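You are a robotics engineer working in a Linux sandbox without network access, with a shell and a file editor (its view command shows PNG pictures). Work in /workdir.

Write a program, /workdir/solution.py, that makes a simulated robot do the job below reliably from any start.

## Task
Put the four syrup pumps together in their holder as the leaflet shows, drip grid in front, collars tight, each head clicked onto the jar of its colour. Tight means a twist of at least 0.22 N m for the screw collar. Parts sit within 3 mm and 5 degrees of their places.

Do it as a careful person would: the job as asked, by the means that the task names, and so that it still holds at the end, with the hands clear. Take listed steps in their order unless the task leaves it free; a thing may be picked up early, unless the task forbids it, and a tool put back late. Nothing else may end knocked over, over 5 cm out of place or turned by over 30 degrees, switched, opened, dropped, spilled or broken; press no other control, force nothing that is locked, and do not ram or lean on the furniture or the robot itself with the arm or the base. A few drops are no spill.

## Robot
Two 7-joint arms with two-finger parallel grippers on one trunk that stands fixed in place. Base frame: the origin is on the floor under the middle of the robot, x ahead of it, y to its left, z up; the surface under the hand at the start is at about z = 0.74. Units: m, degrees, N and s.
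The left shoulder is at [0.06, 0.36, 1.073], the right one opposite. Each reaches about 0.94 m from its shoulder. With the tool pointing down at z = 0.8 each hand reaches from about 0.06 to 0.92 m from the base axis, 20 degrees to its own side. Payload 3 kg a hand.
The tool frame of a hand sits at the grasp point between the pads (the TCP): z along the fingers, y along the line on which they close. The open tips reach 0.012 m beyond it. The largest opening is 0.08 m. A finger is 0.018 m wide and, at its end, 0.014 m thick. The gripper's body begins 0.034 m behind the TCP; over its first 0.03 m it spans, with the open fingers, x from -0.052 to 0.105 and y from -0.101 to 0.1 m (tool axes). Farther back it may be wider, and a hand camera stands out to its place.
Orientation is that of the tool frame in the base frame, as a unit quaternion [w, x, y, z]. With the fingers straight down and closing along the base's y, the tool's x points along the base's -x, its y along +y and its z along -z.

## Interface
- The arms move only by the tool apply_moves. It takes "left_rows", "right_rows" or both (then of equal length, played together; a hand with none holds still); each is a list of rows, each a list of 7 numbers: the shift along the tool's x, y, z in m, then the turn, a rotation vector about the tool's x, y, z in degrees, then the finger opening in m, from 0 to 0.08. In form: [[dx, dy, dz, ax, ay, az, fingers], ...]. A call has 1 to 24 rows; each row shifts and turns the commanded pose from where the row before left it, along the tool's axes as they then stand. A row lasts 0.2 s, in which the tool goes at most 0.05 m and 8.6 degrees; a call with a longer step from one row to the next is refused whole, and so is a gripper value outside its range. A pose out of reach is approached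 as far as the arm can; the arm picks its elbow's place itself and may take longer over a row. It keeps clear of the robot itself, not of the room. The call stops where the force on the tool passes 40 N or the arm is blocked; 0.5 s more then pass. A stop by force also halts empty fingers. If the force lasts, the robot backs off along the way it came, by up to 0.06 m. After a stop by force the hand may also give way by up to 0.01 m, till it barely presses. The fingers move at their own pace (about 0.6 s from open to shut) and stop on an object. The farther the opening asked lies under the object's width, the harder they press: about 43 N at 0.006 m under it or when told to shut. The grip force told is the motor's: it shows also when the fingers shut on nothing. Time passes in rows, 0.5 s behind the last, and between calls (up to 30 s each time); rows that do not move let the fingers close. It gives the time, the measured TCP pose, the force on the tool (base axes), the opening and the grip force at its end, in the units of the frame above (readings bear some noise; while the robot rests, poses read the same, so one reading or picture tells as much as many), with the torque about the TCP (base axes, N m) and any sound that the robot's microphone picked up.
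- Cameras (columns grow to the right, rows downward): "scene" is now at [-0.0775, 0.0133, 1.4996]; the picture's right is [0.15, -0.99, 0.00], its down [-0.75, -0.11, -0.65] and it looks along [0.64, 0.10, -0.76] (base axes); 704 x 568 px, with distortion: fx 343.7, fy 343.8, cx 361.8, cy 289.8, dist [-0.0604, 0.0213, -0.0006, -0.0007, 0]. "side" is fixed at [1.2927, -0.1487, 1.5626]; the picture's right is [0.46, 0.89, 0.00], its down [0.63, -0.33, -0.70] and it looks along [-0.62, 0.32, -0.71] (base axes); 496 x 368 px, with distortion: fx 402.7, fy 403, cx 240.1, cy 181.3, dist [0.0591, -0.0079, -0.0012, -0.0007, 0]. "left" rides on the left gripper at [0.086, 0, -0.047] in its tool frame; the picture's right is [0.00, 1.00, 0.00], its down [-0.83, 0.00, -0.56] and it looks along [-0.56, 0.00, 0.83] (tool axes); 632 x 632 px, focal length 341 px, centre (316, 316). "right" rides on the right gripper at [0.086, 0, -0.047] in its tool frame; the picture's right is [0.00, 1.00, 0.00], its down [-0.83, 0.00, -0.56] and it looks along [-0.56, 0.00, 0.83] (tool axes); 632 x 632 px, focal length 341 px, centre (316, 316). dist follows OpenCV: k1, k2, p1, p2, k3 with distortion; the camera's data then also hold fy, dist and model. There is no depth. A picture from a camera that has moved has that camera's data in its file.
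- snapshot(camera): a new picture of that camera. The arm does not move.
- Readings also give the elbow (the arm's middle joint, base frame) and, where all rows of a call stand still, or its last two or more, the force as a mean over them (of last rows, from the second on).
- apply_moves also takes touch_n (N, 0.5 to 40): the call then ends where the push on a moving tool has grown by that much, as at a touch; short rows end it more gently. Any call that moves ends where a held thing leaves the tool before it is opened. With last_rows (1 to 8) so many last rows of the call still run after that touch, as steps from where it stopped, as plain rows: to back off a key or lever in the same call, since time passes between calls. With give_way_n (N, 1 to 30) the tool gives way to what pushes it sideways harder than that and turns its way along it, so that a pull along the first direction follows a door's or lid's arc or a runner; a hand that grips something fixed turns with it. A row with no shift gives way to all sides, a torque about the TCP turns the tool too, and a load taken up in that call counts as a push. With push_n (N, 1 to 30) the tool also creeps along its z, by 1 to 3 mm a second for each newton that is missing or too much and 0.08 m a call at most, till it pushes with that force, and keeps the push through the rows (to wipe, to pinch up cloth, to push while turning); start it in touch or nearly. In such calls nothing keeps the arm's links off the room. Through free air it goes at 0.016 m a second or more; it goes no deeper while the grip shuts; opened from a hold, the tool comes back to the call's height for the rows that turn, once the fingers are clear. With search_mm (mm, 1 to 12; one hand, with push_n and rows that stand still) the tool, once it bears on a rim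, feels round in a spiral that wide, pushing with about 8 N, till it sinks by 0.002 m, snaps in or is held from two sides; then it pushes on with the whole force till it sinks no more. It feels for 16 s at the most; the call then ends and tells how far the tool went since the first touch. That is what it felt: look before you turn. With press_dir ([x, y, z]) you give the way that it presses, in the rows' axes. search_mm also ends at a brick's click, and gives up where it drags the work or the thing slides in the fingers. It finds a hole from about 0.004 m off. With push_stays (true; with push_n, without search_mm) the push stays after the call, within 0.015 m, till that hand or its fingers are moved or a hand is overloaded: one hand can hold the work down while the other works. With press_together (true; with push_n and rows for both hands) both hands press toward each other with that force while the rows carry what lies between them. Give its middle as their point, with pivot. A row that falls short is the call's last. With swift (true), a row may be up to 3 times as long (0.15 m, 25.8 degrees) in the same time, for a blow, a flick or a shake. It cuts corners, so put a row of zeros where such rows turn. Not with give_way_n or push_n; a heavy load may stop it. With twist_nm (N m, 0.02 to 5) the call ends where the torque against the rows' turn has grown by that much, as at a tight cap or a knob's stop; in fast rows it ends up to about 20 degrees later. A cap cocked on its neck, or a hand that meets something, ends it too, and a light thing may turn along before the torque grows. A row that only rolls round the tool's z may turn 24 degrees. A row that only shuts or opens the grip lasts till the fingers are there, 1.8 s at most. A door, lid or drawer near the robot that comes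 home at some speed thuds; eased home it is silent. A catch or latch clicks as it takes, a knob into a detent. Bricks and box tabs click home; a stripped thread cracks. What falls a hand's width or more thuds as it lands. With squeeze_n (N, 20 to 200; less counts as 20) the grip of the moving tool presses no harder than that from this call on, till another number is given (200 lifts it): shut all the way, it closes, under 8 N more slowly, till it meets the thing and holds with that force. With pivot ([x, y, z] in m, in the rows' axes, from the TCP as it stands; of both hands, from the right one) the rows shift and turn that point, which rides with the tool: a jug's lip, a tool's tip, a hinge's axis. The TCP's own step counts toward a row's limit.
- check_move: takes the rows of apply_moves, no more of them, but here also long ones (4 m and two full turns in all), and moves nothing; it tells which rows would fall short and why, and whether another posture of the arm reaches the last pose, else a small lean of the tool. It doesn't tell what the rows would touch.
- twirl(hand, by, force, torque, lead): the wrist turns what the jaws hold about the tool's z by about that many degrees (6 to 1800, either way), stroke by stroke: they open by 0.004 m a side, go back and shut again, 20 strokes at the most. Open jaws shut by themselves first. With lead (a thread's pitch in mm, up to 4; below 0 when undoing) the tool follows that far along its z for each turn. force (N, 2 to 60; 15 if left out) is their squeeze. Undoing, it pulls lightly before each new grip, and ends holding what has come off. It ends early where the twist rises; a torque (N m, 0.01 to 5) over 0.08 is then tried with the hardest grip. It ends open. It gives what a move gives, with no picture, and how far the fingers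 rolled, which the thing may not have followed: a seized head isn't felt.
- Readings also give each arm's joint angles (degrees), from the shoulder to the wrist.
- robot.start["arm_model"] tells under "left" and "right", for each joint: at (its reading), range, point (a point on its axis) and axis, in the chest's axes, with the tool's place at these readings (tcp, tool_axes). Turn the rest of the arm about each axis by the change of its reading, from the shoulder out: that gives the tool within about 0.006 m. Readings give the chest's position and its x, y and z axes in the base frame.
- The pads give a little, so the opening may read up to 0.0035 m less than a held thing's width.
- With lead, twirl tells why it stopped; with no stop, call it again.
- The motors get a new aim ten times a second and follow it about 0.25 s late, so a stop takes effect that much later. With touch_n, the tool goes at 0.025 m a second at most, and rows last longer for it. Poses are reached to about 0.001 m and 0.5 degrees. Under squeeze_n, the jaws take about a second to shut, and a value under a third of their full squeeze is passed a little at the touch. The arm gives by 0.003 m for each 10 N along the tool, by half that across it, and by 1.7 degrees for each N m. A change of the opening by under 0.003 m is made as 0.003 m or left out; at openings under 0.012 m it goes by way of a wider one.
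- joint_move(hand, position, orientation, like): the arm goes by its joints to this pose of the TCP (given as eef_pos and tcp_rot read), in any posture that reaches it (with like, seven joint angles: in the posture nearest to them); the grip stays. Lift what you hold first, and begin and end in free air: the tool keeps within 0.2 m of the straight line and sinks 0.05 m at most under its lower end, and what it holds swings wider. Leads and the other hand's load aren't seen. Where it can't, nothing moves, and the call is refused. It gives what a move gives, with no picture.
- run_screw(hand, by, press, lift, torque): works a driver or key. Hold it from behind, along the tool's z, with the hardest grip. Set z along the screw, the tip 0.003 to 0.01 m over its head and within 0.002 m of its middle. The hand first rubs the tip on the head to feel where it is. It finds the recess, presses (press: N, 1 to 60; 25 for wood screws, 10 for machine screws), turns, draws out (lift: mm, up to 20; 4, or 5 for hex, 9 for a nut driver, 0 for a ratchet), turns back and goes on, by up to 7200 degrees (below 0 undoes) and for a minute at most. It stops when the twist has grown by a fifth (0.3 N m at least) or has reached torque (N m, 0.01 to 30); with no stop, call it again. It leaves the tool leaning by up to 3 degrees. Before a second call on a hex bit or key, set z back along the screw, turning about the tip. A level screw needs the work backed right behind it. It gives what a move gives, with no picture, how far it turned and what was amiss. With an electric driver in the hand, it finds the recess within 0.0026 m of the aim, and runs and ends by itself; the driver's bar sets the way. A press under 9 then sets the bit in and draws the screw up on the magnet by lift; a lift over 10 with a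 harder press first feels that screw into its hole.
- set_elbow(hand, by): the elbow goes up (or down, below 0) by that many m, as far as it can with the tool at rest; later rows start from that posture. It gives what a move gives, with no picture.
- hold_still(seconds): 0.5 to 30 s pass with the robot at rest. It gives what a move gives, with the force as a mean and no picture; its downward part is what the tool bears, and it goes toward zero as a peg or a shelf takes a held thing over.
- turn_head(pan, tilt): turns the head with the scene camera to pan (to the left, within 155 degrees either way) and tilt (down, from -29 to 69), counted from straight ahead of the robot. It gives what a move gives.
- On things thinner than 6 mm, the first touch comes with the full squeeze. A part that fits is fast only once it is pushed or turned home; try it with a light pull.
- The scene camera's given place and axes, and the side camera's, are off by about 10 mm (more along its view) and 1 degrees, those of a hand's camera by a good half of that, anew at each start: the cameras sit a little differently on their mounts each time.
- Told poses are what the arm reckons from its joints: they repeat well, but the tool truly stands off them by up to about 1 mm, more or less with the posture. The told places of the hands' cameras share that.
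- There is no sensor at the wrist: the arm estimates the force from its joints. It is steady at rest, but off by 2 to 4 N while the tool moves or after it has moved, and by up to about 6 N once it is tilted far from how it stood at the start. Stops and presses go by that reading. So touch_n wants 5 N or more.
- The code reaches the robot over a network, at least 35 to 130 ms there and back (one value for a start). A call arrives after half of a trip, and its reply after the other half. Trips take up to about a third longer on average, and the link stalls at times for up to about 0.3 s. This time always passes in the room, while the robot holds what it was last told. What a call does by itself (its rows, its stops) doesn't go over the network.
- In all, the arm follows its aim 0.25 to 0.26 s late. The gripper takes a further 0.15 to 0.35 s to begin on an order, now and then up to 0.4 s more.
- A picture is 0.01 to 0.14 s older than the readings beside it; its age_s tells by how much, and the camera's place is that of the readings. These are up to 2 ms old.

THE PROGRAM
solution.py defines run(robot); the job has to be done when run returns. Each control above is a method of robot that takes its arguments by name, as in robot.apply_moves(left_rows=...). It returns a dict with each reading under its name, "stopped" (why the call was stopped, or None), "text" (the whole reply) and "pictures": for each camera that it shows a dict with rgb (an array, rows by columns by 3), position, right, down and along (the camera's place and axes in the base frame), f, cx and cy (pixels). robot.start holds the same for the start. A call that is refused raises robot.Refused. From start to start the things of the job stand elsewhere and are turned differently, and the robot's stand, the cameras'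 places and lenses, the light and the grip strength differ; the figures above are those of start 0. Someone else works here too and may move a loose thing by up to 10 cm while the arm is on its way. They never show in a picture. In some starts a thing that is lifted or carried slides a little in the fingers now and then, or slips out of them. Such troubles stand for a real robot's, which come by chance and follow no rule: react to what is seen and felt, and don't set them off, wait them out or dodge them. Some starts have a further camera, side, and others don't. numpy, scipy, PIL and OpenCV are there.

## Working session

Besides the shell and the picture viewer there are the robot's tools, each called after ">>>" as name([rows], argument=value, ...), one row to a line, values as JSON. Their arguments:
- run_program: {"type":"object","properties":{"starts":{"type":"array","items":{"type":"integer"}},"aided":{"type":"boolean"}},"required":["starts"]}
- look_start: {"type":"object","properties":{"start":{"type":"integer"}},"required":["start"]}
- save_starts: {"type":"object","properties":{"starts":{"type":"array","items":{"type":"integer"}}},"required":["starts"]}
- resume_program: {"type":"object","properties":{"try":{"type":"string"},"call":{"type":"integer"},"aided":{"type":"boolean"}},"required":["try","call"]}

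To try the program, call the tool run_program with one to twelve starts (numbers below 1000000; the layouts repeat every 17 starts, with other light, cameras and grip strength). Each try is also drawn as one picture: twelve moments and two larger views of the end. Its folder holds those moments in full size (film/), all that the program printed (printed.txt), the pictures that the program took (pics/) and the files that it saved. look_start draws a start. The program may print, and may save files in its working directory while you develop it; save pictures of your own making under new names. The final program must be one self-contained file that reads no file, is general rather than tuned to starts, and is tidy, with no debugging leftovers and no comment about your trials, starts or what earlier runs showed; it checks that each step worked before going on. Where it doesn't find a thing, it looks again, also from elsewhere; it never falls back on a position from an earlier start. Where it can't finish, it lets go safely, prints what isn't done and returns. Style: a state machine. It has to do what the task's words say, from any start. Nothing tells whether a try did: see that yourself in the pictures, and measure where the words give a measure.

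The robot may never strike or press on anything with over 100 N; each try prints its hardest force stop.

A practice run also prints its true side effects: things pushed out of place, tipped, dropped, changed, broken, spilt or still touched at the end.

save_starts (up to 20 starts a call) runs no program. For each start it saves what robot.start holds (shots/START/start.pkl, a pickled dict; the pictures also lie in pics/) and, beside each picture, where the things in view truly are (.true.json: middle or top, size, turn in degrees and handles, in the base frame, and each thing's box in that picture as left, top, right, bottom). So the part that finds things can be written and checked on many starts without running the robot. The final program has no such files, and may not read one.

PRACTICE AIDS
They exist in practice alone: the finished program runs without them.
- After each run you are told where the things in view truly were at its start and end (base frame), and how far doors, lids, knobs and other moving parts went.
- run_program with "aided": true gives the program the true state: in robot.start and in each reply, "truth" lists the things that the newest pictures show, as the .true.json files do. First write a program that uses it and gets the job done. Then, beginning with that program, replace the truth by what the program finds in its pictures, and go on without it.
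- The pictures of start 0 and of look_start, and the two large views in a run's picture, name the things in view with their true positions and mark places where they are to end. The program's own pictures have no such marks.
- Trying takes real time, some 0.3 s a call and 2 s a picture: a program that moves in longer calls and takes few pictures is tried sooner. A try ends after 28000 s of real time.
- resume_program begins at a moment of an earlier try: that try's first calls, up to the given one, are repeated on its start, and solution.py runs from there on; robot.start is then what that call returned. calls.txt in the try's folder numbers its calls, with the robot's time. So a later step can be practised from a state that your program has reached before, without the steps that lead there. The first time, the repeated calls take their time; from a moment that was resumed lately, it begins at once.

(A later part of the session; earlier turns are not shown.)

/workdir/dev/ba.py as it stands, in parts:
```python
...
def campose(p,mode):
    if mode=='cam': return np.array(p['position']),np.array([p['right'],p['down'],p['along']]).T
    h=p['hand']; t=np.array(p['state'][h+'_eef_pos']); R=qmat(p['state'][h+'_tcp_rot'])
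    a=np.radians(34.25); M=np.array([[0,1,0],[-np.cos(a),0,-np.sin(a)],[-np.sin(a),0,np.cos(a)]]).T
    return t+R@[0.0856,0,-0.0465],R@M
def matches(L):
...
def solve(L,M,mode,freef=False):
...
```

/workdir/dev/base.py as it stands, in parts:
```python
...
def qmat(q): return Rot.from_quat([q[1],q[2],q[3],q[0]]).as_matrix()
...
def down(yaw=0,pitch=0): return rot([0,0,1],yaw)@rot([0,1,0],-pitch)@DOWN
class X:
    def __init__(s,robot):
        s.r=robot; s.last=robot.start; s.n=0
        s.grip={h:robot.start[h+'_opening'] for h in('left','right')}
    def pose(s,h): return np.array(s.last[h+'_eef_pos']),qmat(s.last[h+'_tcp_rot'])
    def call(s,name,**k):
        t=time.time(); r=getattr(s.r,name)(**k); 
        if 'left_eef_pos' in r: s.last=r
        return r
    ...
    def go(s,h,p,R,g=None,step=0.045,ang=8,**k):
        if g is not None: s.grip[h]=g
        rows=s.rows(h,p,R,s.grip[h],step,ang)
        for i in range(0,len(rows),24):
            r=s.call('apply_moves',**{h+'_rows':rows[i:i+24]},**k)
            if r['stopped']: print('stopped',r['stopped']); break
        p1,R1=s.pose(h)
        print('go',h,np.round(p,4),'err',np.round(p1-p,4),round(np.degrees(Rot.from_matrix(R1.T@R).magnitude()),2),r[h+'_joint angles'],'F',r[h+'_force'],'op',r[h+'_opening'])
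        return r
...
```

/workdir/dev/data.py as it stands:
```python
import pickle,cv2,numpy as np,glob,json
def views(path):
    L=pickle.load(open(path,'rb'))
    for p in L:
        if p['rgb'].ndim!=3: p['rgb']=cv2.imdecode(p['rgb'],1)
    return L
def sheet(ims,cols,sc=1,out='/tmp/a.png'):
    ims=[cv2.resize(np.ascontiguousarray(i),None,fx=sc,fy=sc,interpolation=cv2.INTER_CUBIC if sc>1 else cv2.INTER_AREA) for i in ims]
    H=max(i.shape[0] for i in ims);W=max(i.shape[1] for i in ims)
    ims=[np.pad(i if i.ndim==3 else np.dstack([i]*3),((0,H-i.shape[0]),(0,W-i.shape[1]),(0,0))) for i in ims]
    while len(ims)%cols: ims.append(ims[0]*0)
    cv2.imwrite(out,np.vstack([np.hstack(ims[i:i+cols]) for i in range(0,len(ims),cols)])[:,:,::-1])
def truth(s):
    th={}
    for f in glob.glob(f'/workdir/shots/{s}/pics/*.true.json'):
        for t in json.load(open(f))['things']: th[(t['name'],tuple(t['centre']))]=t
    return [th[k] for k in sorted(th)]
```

```bash
cd /workdir/dev; python3 -c "
from ba import *
for s in (0,5):
  L=views(f'../ds/s{s}.pkl')
  for p in L[0::2]+L[1::2]:
    c,R=campose(p,'cam'); c2,R2=campose(p,'tcp'); h=p['hand']
    print(s,h,np.round((c-c2)*1e3,1),np.degrees(Rot.from_matrix(R@R2.T).as_rotvec()).round(2),p['state'][h+'_eef_pos'],p['state'][h+'_tcp_rot'])
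" | head -27
```

```text
0 left [-0.1  0.2  0.3] [ 0.03 -0.15 -0.13] [0.46, 0.4802, 1.0806] [-0.131, 0.002, 0.991, -0.001]
0 left [0.  0.7 0.7] [-0.06 -0.06 -0.1 ] [0.4598, 0.1696, 1.0795] [-0.13, -0.002, 0.991, 0.001]
0 left [-0.2  0.1  0.7] [ 0.04 -0.03 -0.05] [0.6796, 0.1497, 1.0812] [-0.087, 0.0, 0.996, -0.003]
0 left [0.  0.4 0.6] [-0.06 -0.1  -0.  ] [0.6826, 0.4794, 1.0805] [-0.088, 0.002, 0.996, 0.002]
0 left [0.3 0.2 0.6] [-0.07 -0.12 -0.  ] [0.7397, 0.4008, 1.0797] [-0.001, 0.642, 0.767, 0.001]
0 left [ 0.4 -0.3  0.3] [-0.05 -0.16 -0.06] [0.7598, 0.3295, 1.0809] [0.0, 0.996, 0.085, 0.002]
0 left [ 0.2 -0.   0.6] [ 0.01 -0.21 -0.12] [0.7201, 0.17, 1.06] [-0.021, 0.864, 0.502, 0.036]
0 left [0.2 0.4 0.7] [ 0.06 -0.09 -0.08] [0.5803, 0.1709, 1.0591] [0.0, 0.501, 0.866, -0.002]
0 left [-0.5  0.1  0.7] [-0.08 -0.14 -0.08] [0.5494, 0.2997, 1.0804] [0.0, -0.26, 0.966, 0.002]
0 right [ 0.5 -0.2 -0.4] [-0.09 -0.14  0.03] [0.4605, -0.4805, 1.0791] [-0.132, -0.001, 0.991, 0.001]
0 right [ 0.1 -0.  -0.3] [-0.07 -0.14 -0.07] [0.4605, -0.1697, 1.0796] [-0.131, -0.001, 0.991, 0.0]
0 right [ 0.4 -0.1 -0. ] [-0.16 -0.01 -0.14] [0.6795, -0.1503, 1.0813] [-0.085, 0.001, 0.996, -0.002]
0 right [ 0.6 -0.2 -0.2] [-0.1  -0.04  0.  ] [0.6804, -0.48, 1.0785] [-0.086, 0.001, 0.996, 0.001]
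0 right [ 0.5  0.2 -0.3] [-0.1  -0.12  0.  ] [0.7401, -0.3996, 1.0802] [-0.002, -0.643, 0.766, 0.0]
0 right [-0.5  0.3  0.1] [-0.1  -0.22 -0.04] [0.7598, -0.3304, 1.0793] [-0.002, 0.996, -0.088, 0.0]
0 right [ 0.2  0.2 -0.6] [-0.09 -0.05 -0.03] [0.7197, -0.1699, 1.0603] [0.023, 0.866, -0.498, 0.039]
0 right [ 0.7 -0.1 -0.3] [ 0.02 -0.14 -0.07] [0.5803, -0.1692, 1.0602] [-0.001, -0.5, 0.866, 0.001]
0 right [ 0.2 -0.3 -0.5] [-0.03 -0.11 -0.05] [0.5496, -0.3005, 1.08] [0.003, 0.257, 0.966, 0.0]
5 left [-0.2  0.5  0.3] [ 0.04 -0.    0.1 ] [0.4604, 0.4796, 1.0803] [-0.132, 0.002, 0.991, -0.001]
5 left [-0.   0.5  0.6] [0.06 0.06 0.04] [0.4611, 0.1702, 1.0787] [-0.131, -0.004, 0.991, 0.001]
5 left [0.2 0.4 0.3] [-0.01  0.04  0.13] [0.6798, 0.1491, 1.0807] [-0.086, 0.003, 0.996, 0.001]
5 left [0.2 0.6 0.7] [0.01 0.11 0.06] [0.6792, 0.4805, 1.0794] [-0.085, -0.001, 0.996, -0.001]
5 left [0.3 0.2 0.2] [0.01 0.   0.08] [0.74, 0.3999, 1.0798] [-0.003, 0.643, 0.765, -0.001]
5 left [ 0.1 -0.5  0.4] [ 0.02 -0.03  0.1 ] [0.7599, 0.33, 1.0801] [0.001, 0.996, 0.088, 0.0]
5 left [0.3 0.1 0.7] [ 0.1  -0.01  0.06] [0.7206, 0.1697, 1.0595] [-0.021, 0.866, 0.499, 0.037]
5 left [0.7 0.3 0.3] [ 0.04 -0.03  0.03] [0.5799, 0.1702, 1.0597] [0.0, 0.497, 0.868, 0.002]
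5 left [-0.4  0.2  0.7] [0.01 0.01 0.05] [0.5506, 0.2997, 1.0805] [0.001, -0.257, 0.966, -0.002]
```

```bash
cd /workdir/dev; cat > meas.py <<'EOF'
from data import *
from base import *
def load(s):
    L=views(f'../ds/s{s}.pkl'); c,r=pickle.load(open(f'../ds/c{s}.pkl','rb'))
    for p,a,b in zip(L,c,r): p['c']=a;p['R']=b
    return L
FM=np.ones((632,632),bool); FM[585:]=0; FM[400:,:215]=0; FM[400:,415:]=0
def proj(p,X):
    Y=(X-p['c'])@p['R']; return (Y[...,:2]/np.maximum(Y[...,2:],1e-3)*340.6+315.5)
def warp(p,X):
    uv=proj(p,X).astype(np.float32)
    im=cv2.remap(p['rgb'],uv[...,0],uv[...,1],cv2.INTER_CUBIC).astype(float)
    ok=cv2.remap(FM.astype(np.uint8),uv[...,0],uv[...,1],cv2.INTER_NEAREST)>0
    im[~ok]=np.nan; return im
def plane(x0,x1,y0,y1,z,res):
    xs=np.arange(x1,x0,-res); ys=np.arange(y1,y0,-res)
    return np.stack([*np.meshgrid(xs,ys,indexing='ij'),np.full((len(xs),len(ys)),z)],-1)
def sweep(L,box,zs,res=0.001):
    out=[]
    for z in zs:
        X=plane(*box,z,res); G=[]
        for p in L:
            w=warp(p,X)
            if np.isnan(w).mean()<0.05:
                w=np.nan_to_num(w); g=cv2.GaussianBlur(w,(0,0),0.8)-cv2.GaussianBlur(w,(0,0),2.5); G.append(np.tanh(g/5))
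        out.append((np.mean(G,0)**2).mean()/np.mean(np.array(G)**2))
    return np.array(out),len(G)
EOF
python3 -W ignore -c "
from meas import *
L=load(0)
zs=np.arange(0.735,0.87,0.001)
for n,box in dict(holder=(0.73,0.79,0.0,0.23),rim=(0.655,0.68,0.0,0.2),stand=(0.73,0.87,-0.26,-0.12),table=(0.4,0.55,0,0.3),grid=(0.825,0.865,0.05,0.25),collar=(0.59,0.64,-0.155,-0.105)).items():
    o,k=sweep(L,box,zs); print(n,k,zs[np.argsort(-o)[:4]].round(4),o.max().round(2))
ims=[]
for z in (0.772,):
    X=plane(0.62,0.92,-0.3,0.34,z,0.0004); W=np.array([warp(p,X) for p in L]); im=np.nan_to_num(np.nanmedian(W,0)).clip(0,255).astype(np.uint8)
    sheet([im],1)
"
```

```text
holder 5 [0.771 0.77  0.772 0.769] 0.54
rim 5 [0.751 0.75  0.752 0.749] 0.49
stand 7 [0.837 0.838 0.836 0.839] 0.51
table 1 [0.783 0.784 0.785 0.786] 1.0
grid 5 [0.758 0.757 0.759 0.756] 0.83
collar 7 [0.758 0.759 0.757 0.756] 0.46
```

View /tmp/a.png

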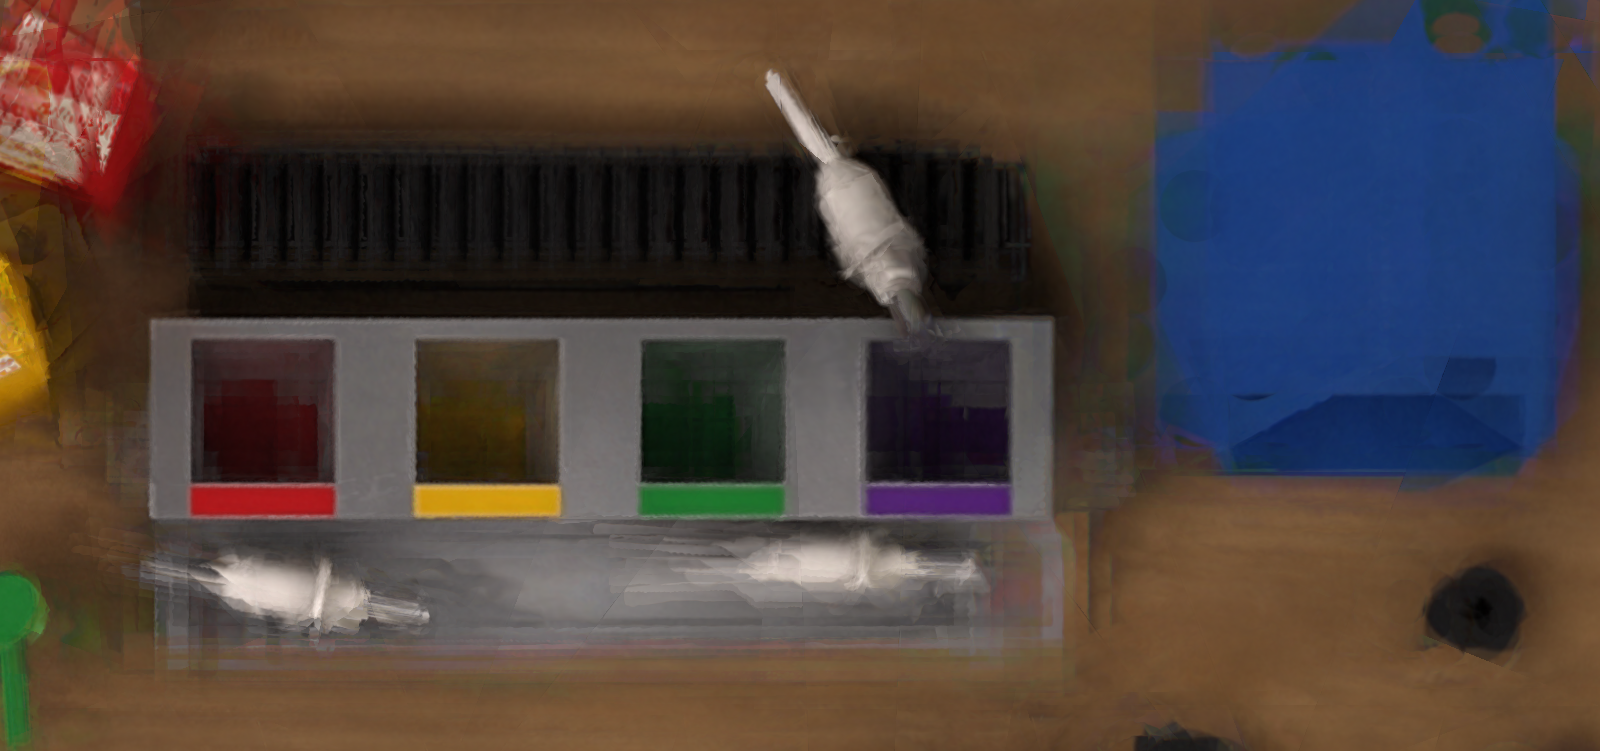

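```bash
cd /workdir/dev; cat >> base.py <<'EOF'
CA=np.radians(34.25); CAMR=np.array([[0,1,0],[-np.cos(CA),0,-np.sin(CA)],[-np.sin(CA),0,np.cos(CA)]]).T; CAMP=np.array([0.0856,0,-0.0465])
def lookat(pt,dist,yaw,pitch,lift=0):
    R=down(yaw,pitch); d=R@CAMR@[0,np.sin(np.radians(lift)),np.cos(np.radians(lift))]
    return np.array(pt)-dist*d-R@CAMP,R
def mksnap(robot,x,log):
    def snap(h,tag=''):
        r=robot.snapshot(camera=h); p=dict(r['pictures'][h]); p['rgb']=cv2.imencode('.png',p['rgb'])[1]
        p['hand']=h; p['tag']=tag; p['state']={k:v for k,v in x.last.items() if k not in('pictures','truth','text')}; log.append(p)
        pickle.dump(log,open('log.pkl','wb'))
    return snap
EOF
sed -i "s/^        print('go'/        if s.n: print('go'/" base.py
cat > e3.py <<'EOF'
def run(robot):
    x=X(robot); log=[]; snap=mksnap(robot,x,log)
    def v(h,pt,dist,yaw,pitch,tag,lift=0):
        p,R=lookat(pt,dist,yaw,pitch,lift); x.go(h,p,R); x.call('hold_still',seconds=0.5); snap(h,tag)
    # start 7
    x.go('left',[0.5,0.45,1.05],down())
    x.go('right',[0.5,-0.2,1.0],down())
    v('right',[0.467,-0.26,0.752],0.15,26-90,-30,'body'); v('right',[0.467,-0.26,0.752],0.15,26,-30,'body'); v('right',[0.467,-0.26,0.752],0.16,26+90,0,'body')
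    x.go('right',[0.5,-0.3,0.95],down())
    v('right',[0.524,-0.433,0.752],0.13,0,-30,'collar'); v('right',[0.524,-0.433,0.752],0.15,0,10,'collar',-15)
    x.go('right',[0.5,-0.2,0.95],down())
    v('right',[0.62,-0.09,0.76],0.2,0,-20,'holder');  v('right',[0.62,-0.09,0.76],0.22,90,0,'holder'); v('right',[0.62,0.1,0.76],0.2,0,-20,'holder')
    v('right',[0.72,-0.25,0.80],0.28,0,15,'stand'); x.go('right',[0.6,-0.3,1.0],down()); v('right',[0.72,-0.25,0.80],0.28,90,0,'stand')
    x.go('right',[0.6,-0.3,1.05],down()); v('right',[0.95,0.0,0.85],0.5,80,20,'leaf')
    x.go('right',[0.5,-0.3,1.05],down())
    v('left',[0.474,0.289,0.76],0.14,0,-30,'head'); v('left',[0.474,0.289,0.76],0.15,-55,15,'head',-15)
    x.go('left',[0.55,0.4,0.95],down())
    v('left',[0.684,0.404,0.84],0.15,0,-30,'jar'); v('left',[0.684,0.404,0.80],0.2,0,20,'jar',-10)
    x.go('left',[0.5,0.3,1.0],down())
    # look at the right hand
    x.go('left',[0.5,0.12,1.0],down(-90,40))
    for yaw in (0,90,180):
        x.go('right',[0.5,-0.2,0.93],down(yaw)); snap('left','hand')
    x.go('right',[0.5,-0.2,0.93],down(90),0.0); x.call('hold_still',seconds=1);snap('left','hand')
    x.go('left',[0.5,0.3,1.0],down())
    for g in (0,0.02,0.04,0.06):
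        x.go('right',[0.45,-0.3,0.85],down(0,-10),g); x.call('hold_still',seconds=1); snap('right','fingers')
EOF
cat base.py e3.py > ../solution.py; python3 ba.py 7
```

```text
7 cam 4108 med 0.473 [ 0.5 -2.4  6.6] [ 0.64 -0.05  0.26] [ 2.4  5.6 -5.6] [ 0.15 -0.39 -0.34] [0. 0.]
7 tcp 4110 med 0.515 [ 1.4 -2.1  8. ] [ 0.83 -0.17  0.3 ] [ 2.   5.1 -3.6] [ 0.24 -0.35 -0.31] [0. 0.]
7 cam 4108 med 0.476 [ 0.5 -2.3  6.8] [ 0.66 -0.04  0.26] [ 2.4  5.9 -4.5] [ 0.18 -0.39 -0.34] [-0.0005 -0.003 ]
```

>>> run_program(starts=[7], aided=true)

```text
start 7: the program crashed; ended at 0 s after 1 calls; force stops 0; side effects: none; picture: runs/007_start7/film.png
truly, at the start (base frame, m): drip grid middle [0.752, 0.006, 0.75], turned -89.0 degrees; strawberry syrup jar middle [0.79, 0.235, 0.792], turned 72.0 degrees; pump body middle [0.49, 0.014, 0.752], turned 167.0 degrees; pineapple syrup jar middle [0.77, 0.318, 0.792], turned -83.0 degrees; pump body middle [0.467, -0.26, 0.752], turned 116.0 degrees; mint syrup jar middle [0.801, 0.475, 0.792], turned -53.0 degrees; pump body middle [0.833, -0.025, 0.752], turned -17.0 degrees; grape syrup jar middle [0.684, 0.404, 0.792], turned -92.0 degrees; pump body middle [0.828, -0.31, 0.752], turned 17.0 degrees; screw collar middle [0.573, -0.152, 0.749], turned 69.0 degrees; red pump head middle [0.474, 0.289, 0.754], turned -54.0 degrees; screw collar middle [0.593, -0.309, 0.749], turned 27.0 degrees; yellow pump head middle [0.464, 0.447, 0.754], turned -63.0 degrees; screw collar middle [0.524, -0.433, 0.749], turned 147.0 degrees; green pump head middle [0.628, 0.295, 0.754], turned -81.0 degrees; screw collar middle [0.605, -0.393, 0.749], turned -89.0 degrees
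truly, at the end (base frame, m): drip grid middle [0.752, 0.006, 0.75], turned -89.0 degrees; strawberry syrup jar middle [0.79, 0.235, 0.792], turned 72.0 degrees; pump body middle [0.49, 0.014, 0.752], turned 167.0 degrees; pineapple syrup jar middle [0.77, 0.318, 0.792], turned -83.0 degrees; pump body middle [0.467, -0.26, 0.752], turned 116.0 degrees; mint syrup jar middle [0.801, 0.475, 0.792], turned -53.0 degrees; pump body middle [0.833, -0.025, 0.752], turned -17.0 degrees; grape syrup jar middle [0.684, 0.404, 0.792], turned -92.0 degrees; pump body middle [0.828, -0.31, 0.752], turned 17.0 degrees; screw collar middle [0.573, -0.152, 0.749], turned 69.0 degrees; red pump head middle [0.474, 0.289, 0.754], turned -54.0 degrees; screw collar middle [0.593, -0.309, 0.749], turned 27.0 degrees; yellow pump head middle [0.464, 0.447, 0.754], turned -63.0 degrees; screw collar middle [0.524, -0.433, 0.749], turned 147.0 degrees; green pump head middle [0.628, 0.295, 0.754], turned -81.0 degrees; screw collar middle [0.605, -0.393, 0.749], turned -89.0 degrees
Traceback (most recent call last):
  File "solution.py", line 56, in run
    x.go('left',[0.5,0.45,1.05],down())
    ~~~~^^^^^^^^^^^^^^^^^^^^^^^^^^^^^^^
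  File "solution.py", line 32, in go
    r=s.call('apply_moves',**{h+'_rows':rows[i:i+24]},**k)
  File "solution.py", line 16, in call
    t=time.time(); r=getattr(s.r,name)(**k);
                     ~~~~~~~~~~~~~~~~~^^^^^
Refused: 0.0802 is not a number from 0 to 0.08
```

```bash
cd /workdir/dev; sed -i "s/s.grip={h:robot.start\[h+'_opening'\] for/s.grip={h:min(0.08,robot.start[h+'_opening']) for/" base.py; cat base.py e3.py > ../solution.py
```

```text
(no output)
```

>>> run_program(starts=[7], aided=true)

```text
start 7: the program ran to its end; ended at 112 s after 77 calls; force stops 0; side effects: none; picture: runs/008_start7/film.png
truly, at the start (base frame, m): drip grid middle [0.752, 0.006, 0.75], turned -89.0 degrees; strawberry syrup jar middle [0.79, 0.235, 0.792], turned 72.0 degrees; pump body middle [0.49, 0.014, 0.752], turned 167.0 degrees; pineapple syrup jar middle [0.77, 0.318, 0.792], turned -83.0 degrees; pump body middle [0.467, -0.26, 0.752], turned 116.0 degrees; mint syrup jar middle [0.801, 0.475, 0.792], turned -53.0 degrees; pump body middle [0.833, -0.025, 0.752], turned -17.0 degrees; grape syrup jar middle [0.684, 0.404, 0.792], turned -92.0 degrees; pump body middle [0.828, -0.31, 0.752], turned 17.0 degrees; screw collar middle [0.573, -0.152, 0.749], turned 69.0 degrees; red pump head middle [0.474, 0.289, 0.754], turned -54.0 degrees; screw collar middle [0.593, -0.309, 0.749], turned 27.0 degrees; yellow pump head middle [0.464, 0.447, 0.754], turned -63.0 degrees; screw collar middle [0.524, -0.433, 0.749], turned 147.0 degrees; green pump head middle [0.628, 0.295, 0.754], turned -81.0 degrees; screw collar middle [0.605, -0.393, 0.749], turned -89.0 degrees
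truly, at the end (base frame, m): drip grid middle [0.752, 0.006, 0.75], turned -89.0 degrees; strawberry syrup jar middle [0.79, 0.235, 0.792], turned 72.0 degrees; pump body middle [0.49, 0.014, 0.752], turned 167.0 degrees; pineapple syrup jar middle [0.77, 0.318, 0.792], turned -83.0 degrees; pump body middle [0.467, -0.26, 0.752], turned 116.0 degrees; mint syrup jar middle [0.801, 0.475, 0.792], turned -53.0 degrees; pump body middle [0.833, -0.025, 0.752], turned -17.0 degrees; grape syrup jar middle [0.684, 0.404, 0.792], turned -92.0 degrees; pump body middle [0.828, -0.31, 0.752], turned 17.0 degrees; screw collar middle [0.573, -0.152, 0.749], turned 69.0 degrees; red pump head middle [0.474, 0.289, 0.754], turned -54.0 degrees; screw collar middle [0.593, -0.309, 0.749], turned 27.0 degrees; yellow pump head middle [0.464, 0.447, 0.754], turned -63.0 degrees; screw collar middle [0.524, -0.433, 0.749], turned 147.0 degrees; green pump head middle [0.628, 0.295, 0.754], turned -81.0 degrees; screw collar middle [0.605, -0.393, 0.749], turned -89.0 degrees
```

```bash
cd /workdir/dev; cp ../runs/008_start7/log.pkl ../ds/close7.pkl; python3 -c "
from data import *
L=views('../ds/close7.pkl')
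sheet([p['rgb'][::-1,::-1] for p in L[:20]],5,0.5)
"
```

```text
(no output)
```

View /tmp/a.png

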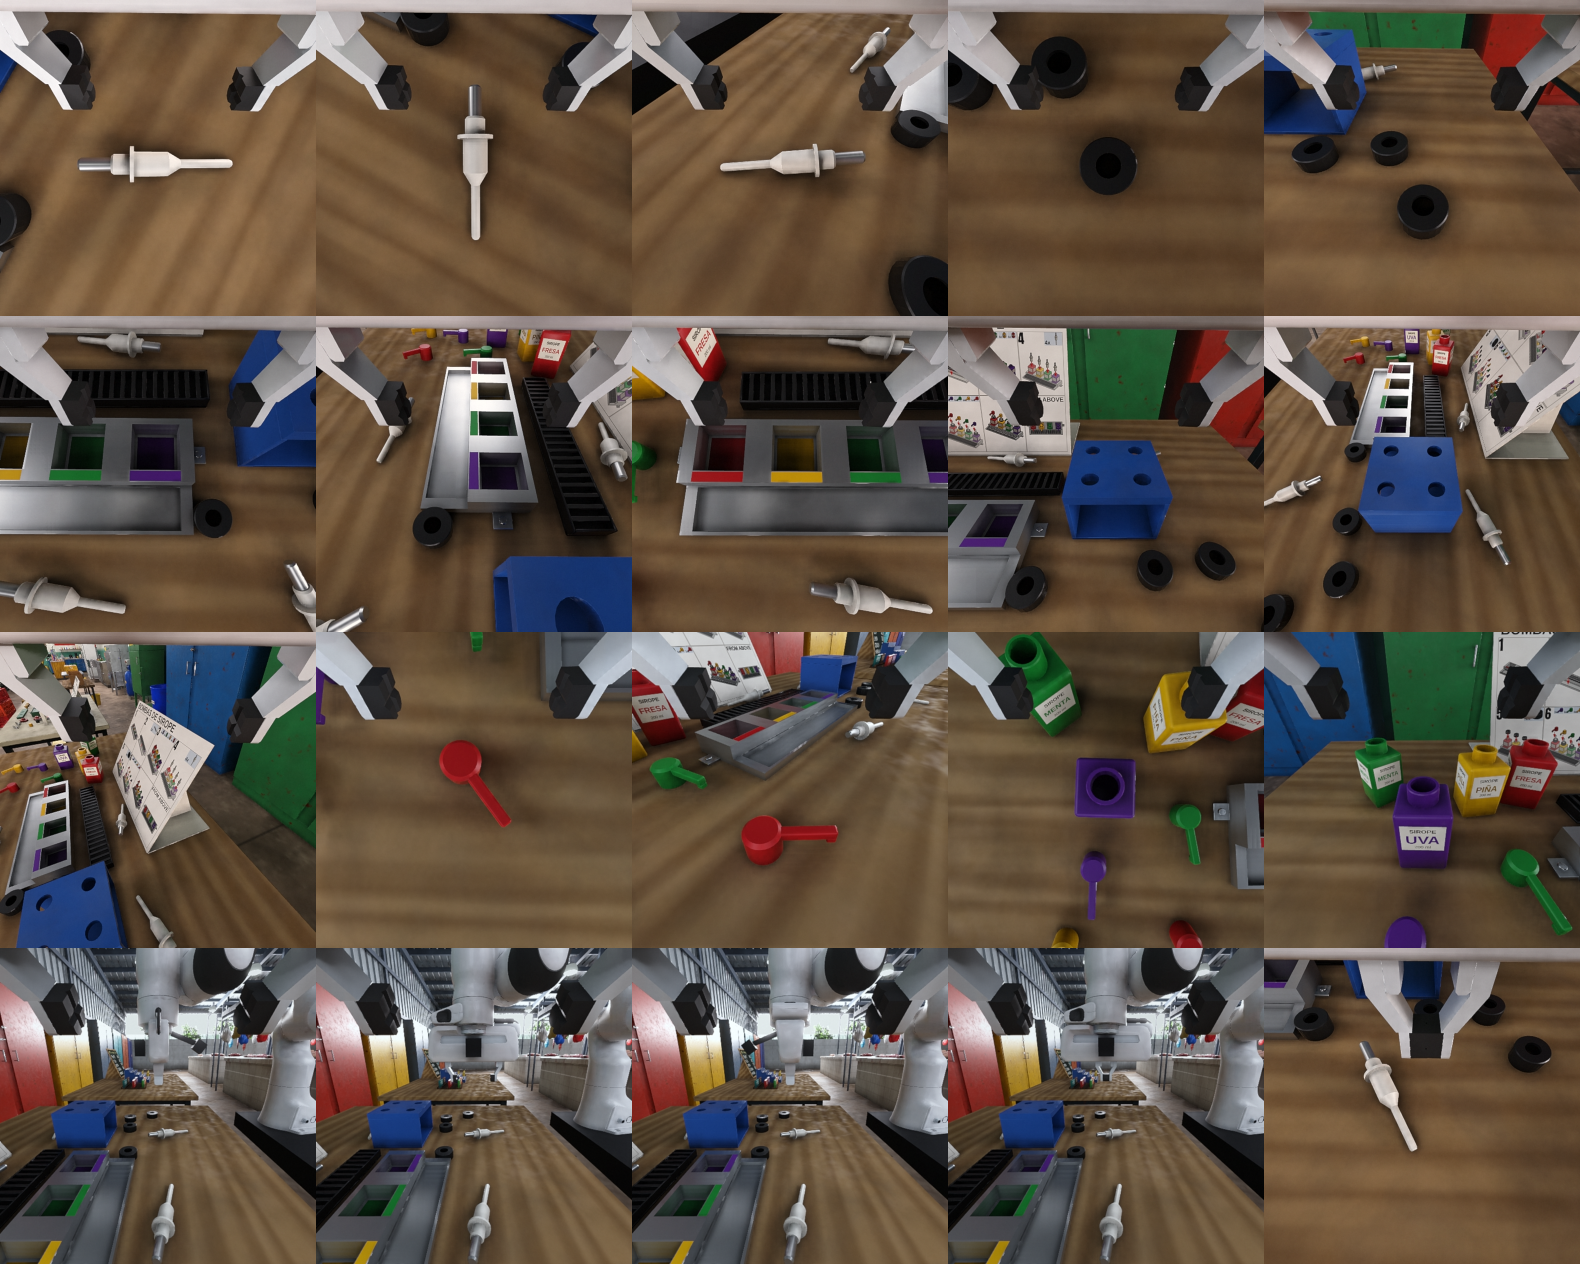

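```bash
cd /workdir/dev; cat >> meas.py <<'EOF'
def drawing(p,o,u,v,ur,vr,res,step=0.01,gain=1.0):
    us=np.arange(ur[0],ur[1],res); vs=np.arange(vr[1],vr[0],-res)
    X=np.array(o)+us[None,:,None]*np.array(u)+vs[:,None,None]*np.array(v)
    uv=proj(p,X).astype(np.float32)
    im=(255*(cv2.remap(p['rgb'],uv[...,0],uv[...,1],cv2.INTER_CUBIC)/255)**gain).astype(np.uint8); g=im.copy()
    for a in np.arange(np.ceil(ur[0]/step)*step,ur[1],step):
        k=int(round((a-ur[0])/res)); g[:,k:k+1]=(0,255,255); cv2.putText(im,'%d'%round(a*1e3),(k+1,10),0,0.33,(255,255,0));cv2.putText(g,'%d'%round(a*1e3),(k+1,10),0,0.33,(255,255,0))
    for a in np.arange(np.ceil(vr[0]/step)*step,vr[1],step):
        k=int(round((vr[1]-a)/res)); g[k:k+1]=(0,255,255); cv2.putText(im,'%d'%round(a*1e3),(0,k-1),0,0.33,(255,255,0));cv2.putText(g,'%d'%round(a*1e3),(0,k-1),0,0.33,(255,255,0))
    return cv2.addWeighted(im,0.75,g,0.25,0)
def close7():
    L=views('../ds/close7.pkl'); c,r=pickle.load(open('../ds/cclose7.pkl','rb'))
    for p,a,b in zip(L,c[18:],r[18:]): p['c']=a;p['R']=b
    return L
EOF
python3 -W ignore -c "
from ba import *
L=views('../ds/s7.pkl')+views('../ds/close7.pkl'); M=matches(L); x,cr,e,X=solve(L,M,'cam'); print(np.round(x[:3]*1e3,1),np.degrees(x[3:6]).round(2),np.round(x[6:9]*1e3,1),np.degrees(x[9:12]).round(2)); pickle.dump(cr,open('../ds/cclose7.pkl','wb'))
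print(np.histogram(X[abs(e)<1,2],np.arange(0.73,0.75,0.001)))
from meas import *
L=close7()
a=np.radians(26); t=np.radians(7); ax=np.array([np.cos(a)*np.cos(t),np.sin(a)*np.cos(t),np.sin(t)]); sd=np.array([-np.sin(a),np.cos(a),0])
r=0.0001
i1=drawing(L[0],[0.467,-0.26,0.752],ax,sd,(-0.078,0.078),(-0.02,0.02),r)
i2=drawing(L[3],[0.524,-0.433,0.759],[0,-1,0],[1,0,0],(-0.026,0.026),(-0.026,0.026),r,gain=0.5)
i3=drawing(L[13],[0.684,0.404,0.844],[0,-1,0],[1,0,0],(-0.026,0.026),(-0.026,0.026),r)
i4=drawing(L[13],[0.684,0.404,0.826],[0,-1,0],[1,0,0],(-0.039,0.039),(-0.039,0.039),r*1.5)
a=np.radians(-54+90); u=np.array([np.cos(a),np.sin(a),0]); v=np.array([-np.sin(a),np.cos(a),0])
i5=drawing(L[11],[0.474,0.289,0.766],u,v,(-0.045,0.045),(-0.022,0.022),r)
i6=drawing(L[12],[0.474,0.289,0.74],u,[0,0,1],(-0.048,0.048),(-0.02,0.046),r*1.5)
W=1560
def row(ims): 
    H=max(i.shape[0] for i in ims); im=np.hstack([np.pad(i,((0,H-i.shape[0]),(0,0),(0,0))) for i in ims]); return np.pad(im,((0,0),(0,max(0,W-im.shape[1])),(0,0)))[:,:W]
sheet([np.vstack([row([i1]),row([i2,i3,i4]),row([i5,i6])])],1)
"
```

```text
[ 0.4 -2.6  7.1] [ 0.65 -0.04  0.24] [ 2.6  5.5 -5.1] [ 0.16 -0.41 -0.35]
(array([ 17,  13,  14,  26,  31,  22,  38,  61,  97, 115, 139, 124,  83,
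        82,  93, 132, 120,  94,  80,  76]), array([0.73 , 0.731, 0.732, 0.733, 0.734, 0.735, 0.736, 0.737, 0.738,
       0.739, 0.74 , 0.741, 0.742, 0.743, 0.744, 0.745, 0.746, 0.747,
       0.748, 0.749, 0.75 ]))
```

View /tmp/a.png

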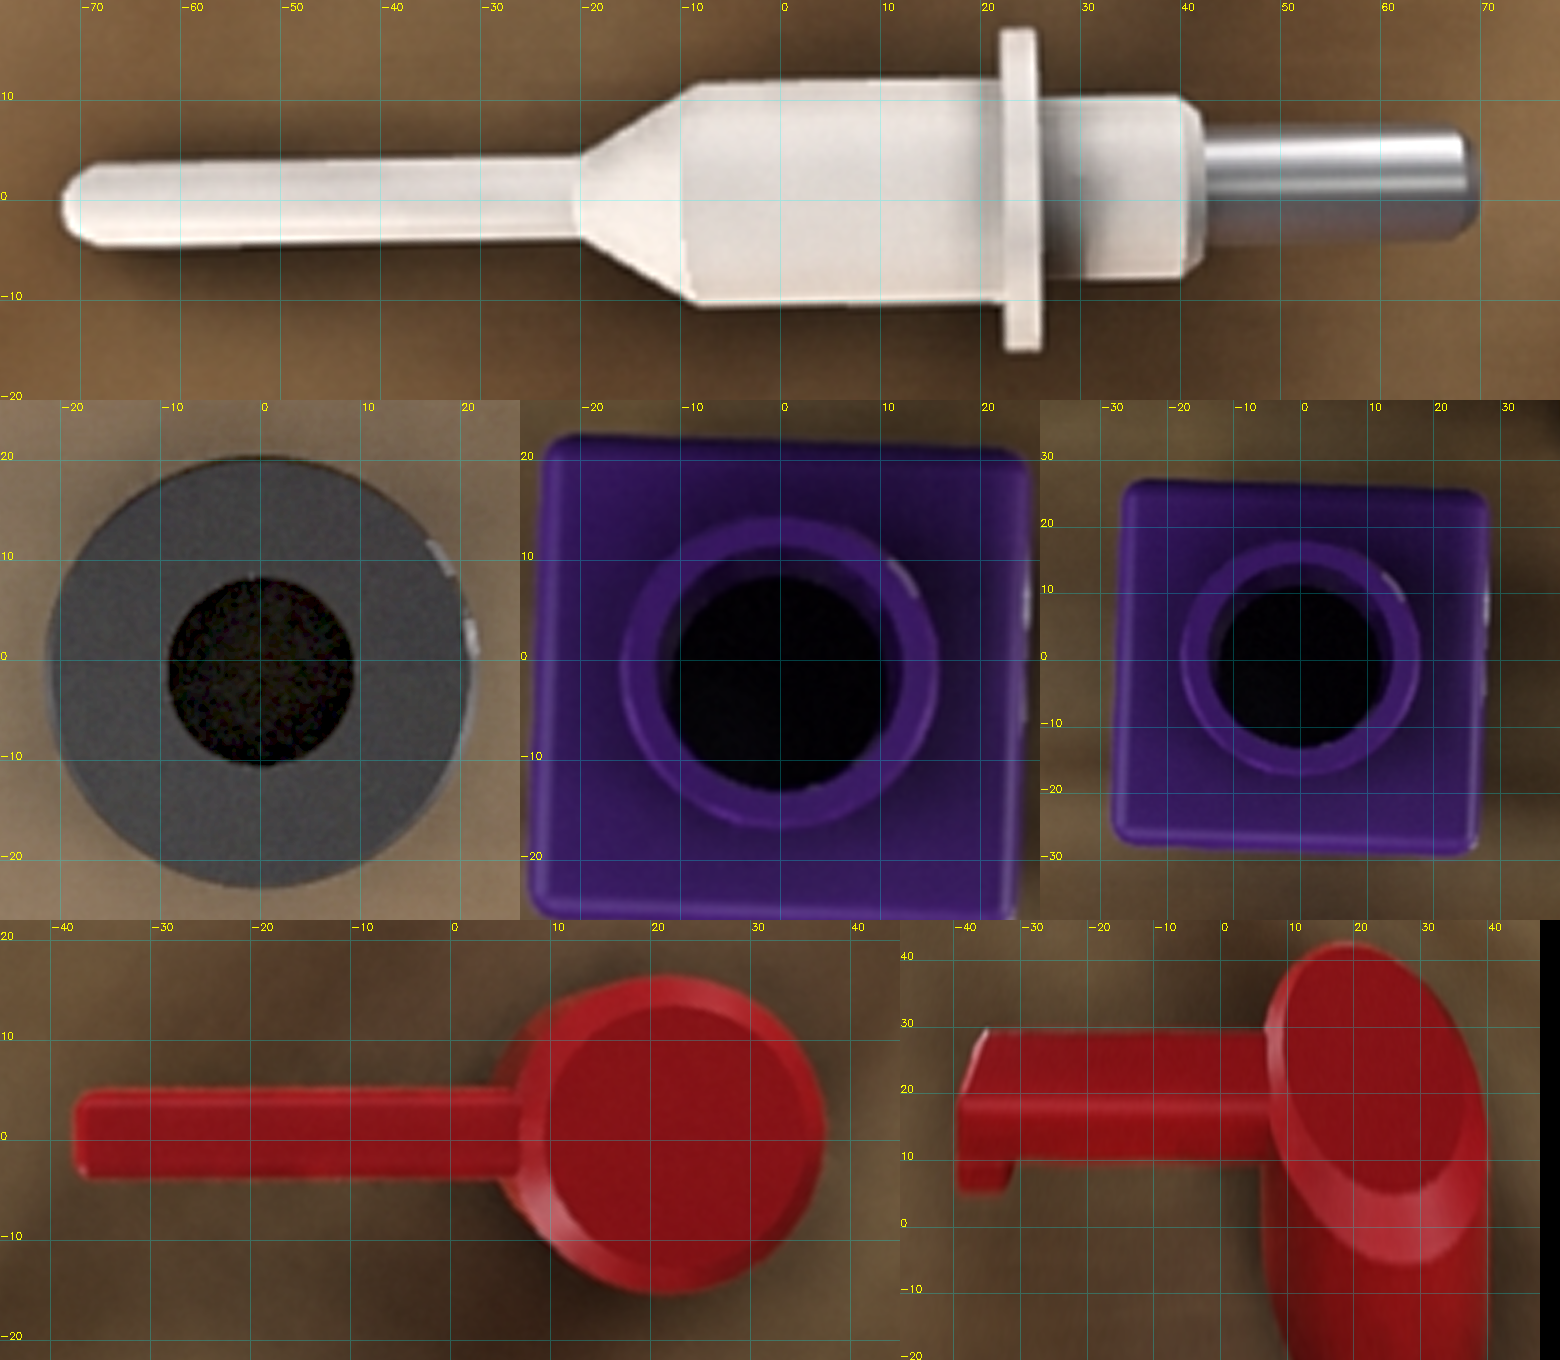

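```bash
cd /workdir/dev; cat >> meas.py <<'EOF'
def rows(rs,W=1560):
    def row(ims): 
        H=max(i.shape[0] for i in ims); im=np.hstack([np.pad(i,((0,H-i.shape[0]),(0,4),(0,0))) for i in ims]); return np.pad(im,((0,0),(0,max(0,W-im.shape[1])),(0,0)))[:,:W]
    sheet([np.vstack([row(r) for r in rs])],1)
EOF
python3 -W ignore -c "
from meas import *
L=close7(); S=load(7)
zs=np.arange(0.735,0.87,0.0005)
for n,box in dict(holder=(0.63,0.69,-0.12,0.1),rim=(0.555,0.575,-0.05,0.15),stand=(0.66,0.78,-0.31,-0.19),grid=(0.73,0.77,-0.1,0.1)).items():
    o,k=sweep(L[:11]+S,box,zs,0.0007); print(n,k,zs[np.argsort(-o)[:4]].round(4),o.max().round(2))
r=0.0002
a=[drawing(L[5],[0.6,-0.09,z],[0,-1,0],[1,0,0],(-0.05,0.06),(-0.05,0.11),r,gain=0.7) for z in (0.772,0.752)]
b=drawing(L[6],[0.6,-0.134,0.74],[1,0,0],[0,0,1],(-0.05,0.11),(-0.01,0.05),r,gain=0.7)
c=drawing(L[14],[0.684-0.028,0.404,0.74],[0,-1,0],[0,0,1],(-0.04,0.04),(-0.01,0.15),r,gain=0.6)
h=[]
for k,(u) in ((15,None),(16,None),(17,None)):
    p=L[k]; t=np.array(p['state']['right_eef_pos']); R=qmat(p['state']['right_tcp_rot'])
    u=R[:,1] if k==16 else R[:,0]
    h.append(drawing(p,t,u,-R[:,2],(-0.115,0.115),(-0.03,0.2),0.00045,step=0.02,gain=0.7))
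rows([a+[c],h,[b]])
"
```

```text
holder 7 [0.772  0.7725 0.7715 0.773 ] 0.6
rim 2 [0.751  0.7505 0.7515 0.752 ] 0.74
stand 9 [0.838  0.8375 0.8385 0.837 ] 0.45
grid 7 [0.7585 0.759  0.758  0.7595] 0.71
```

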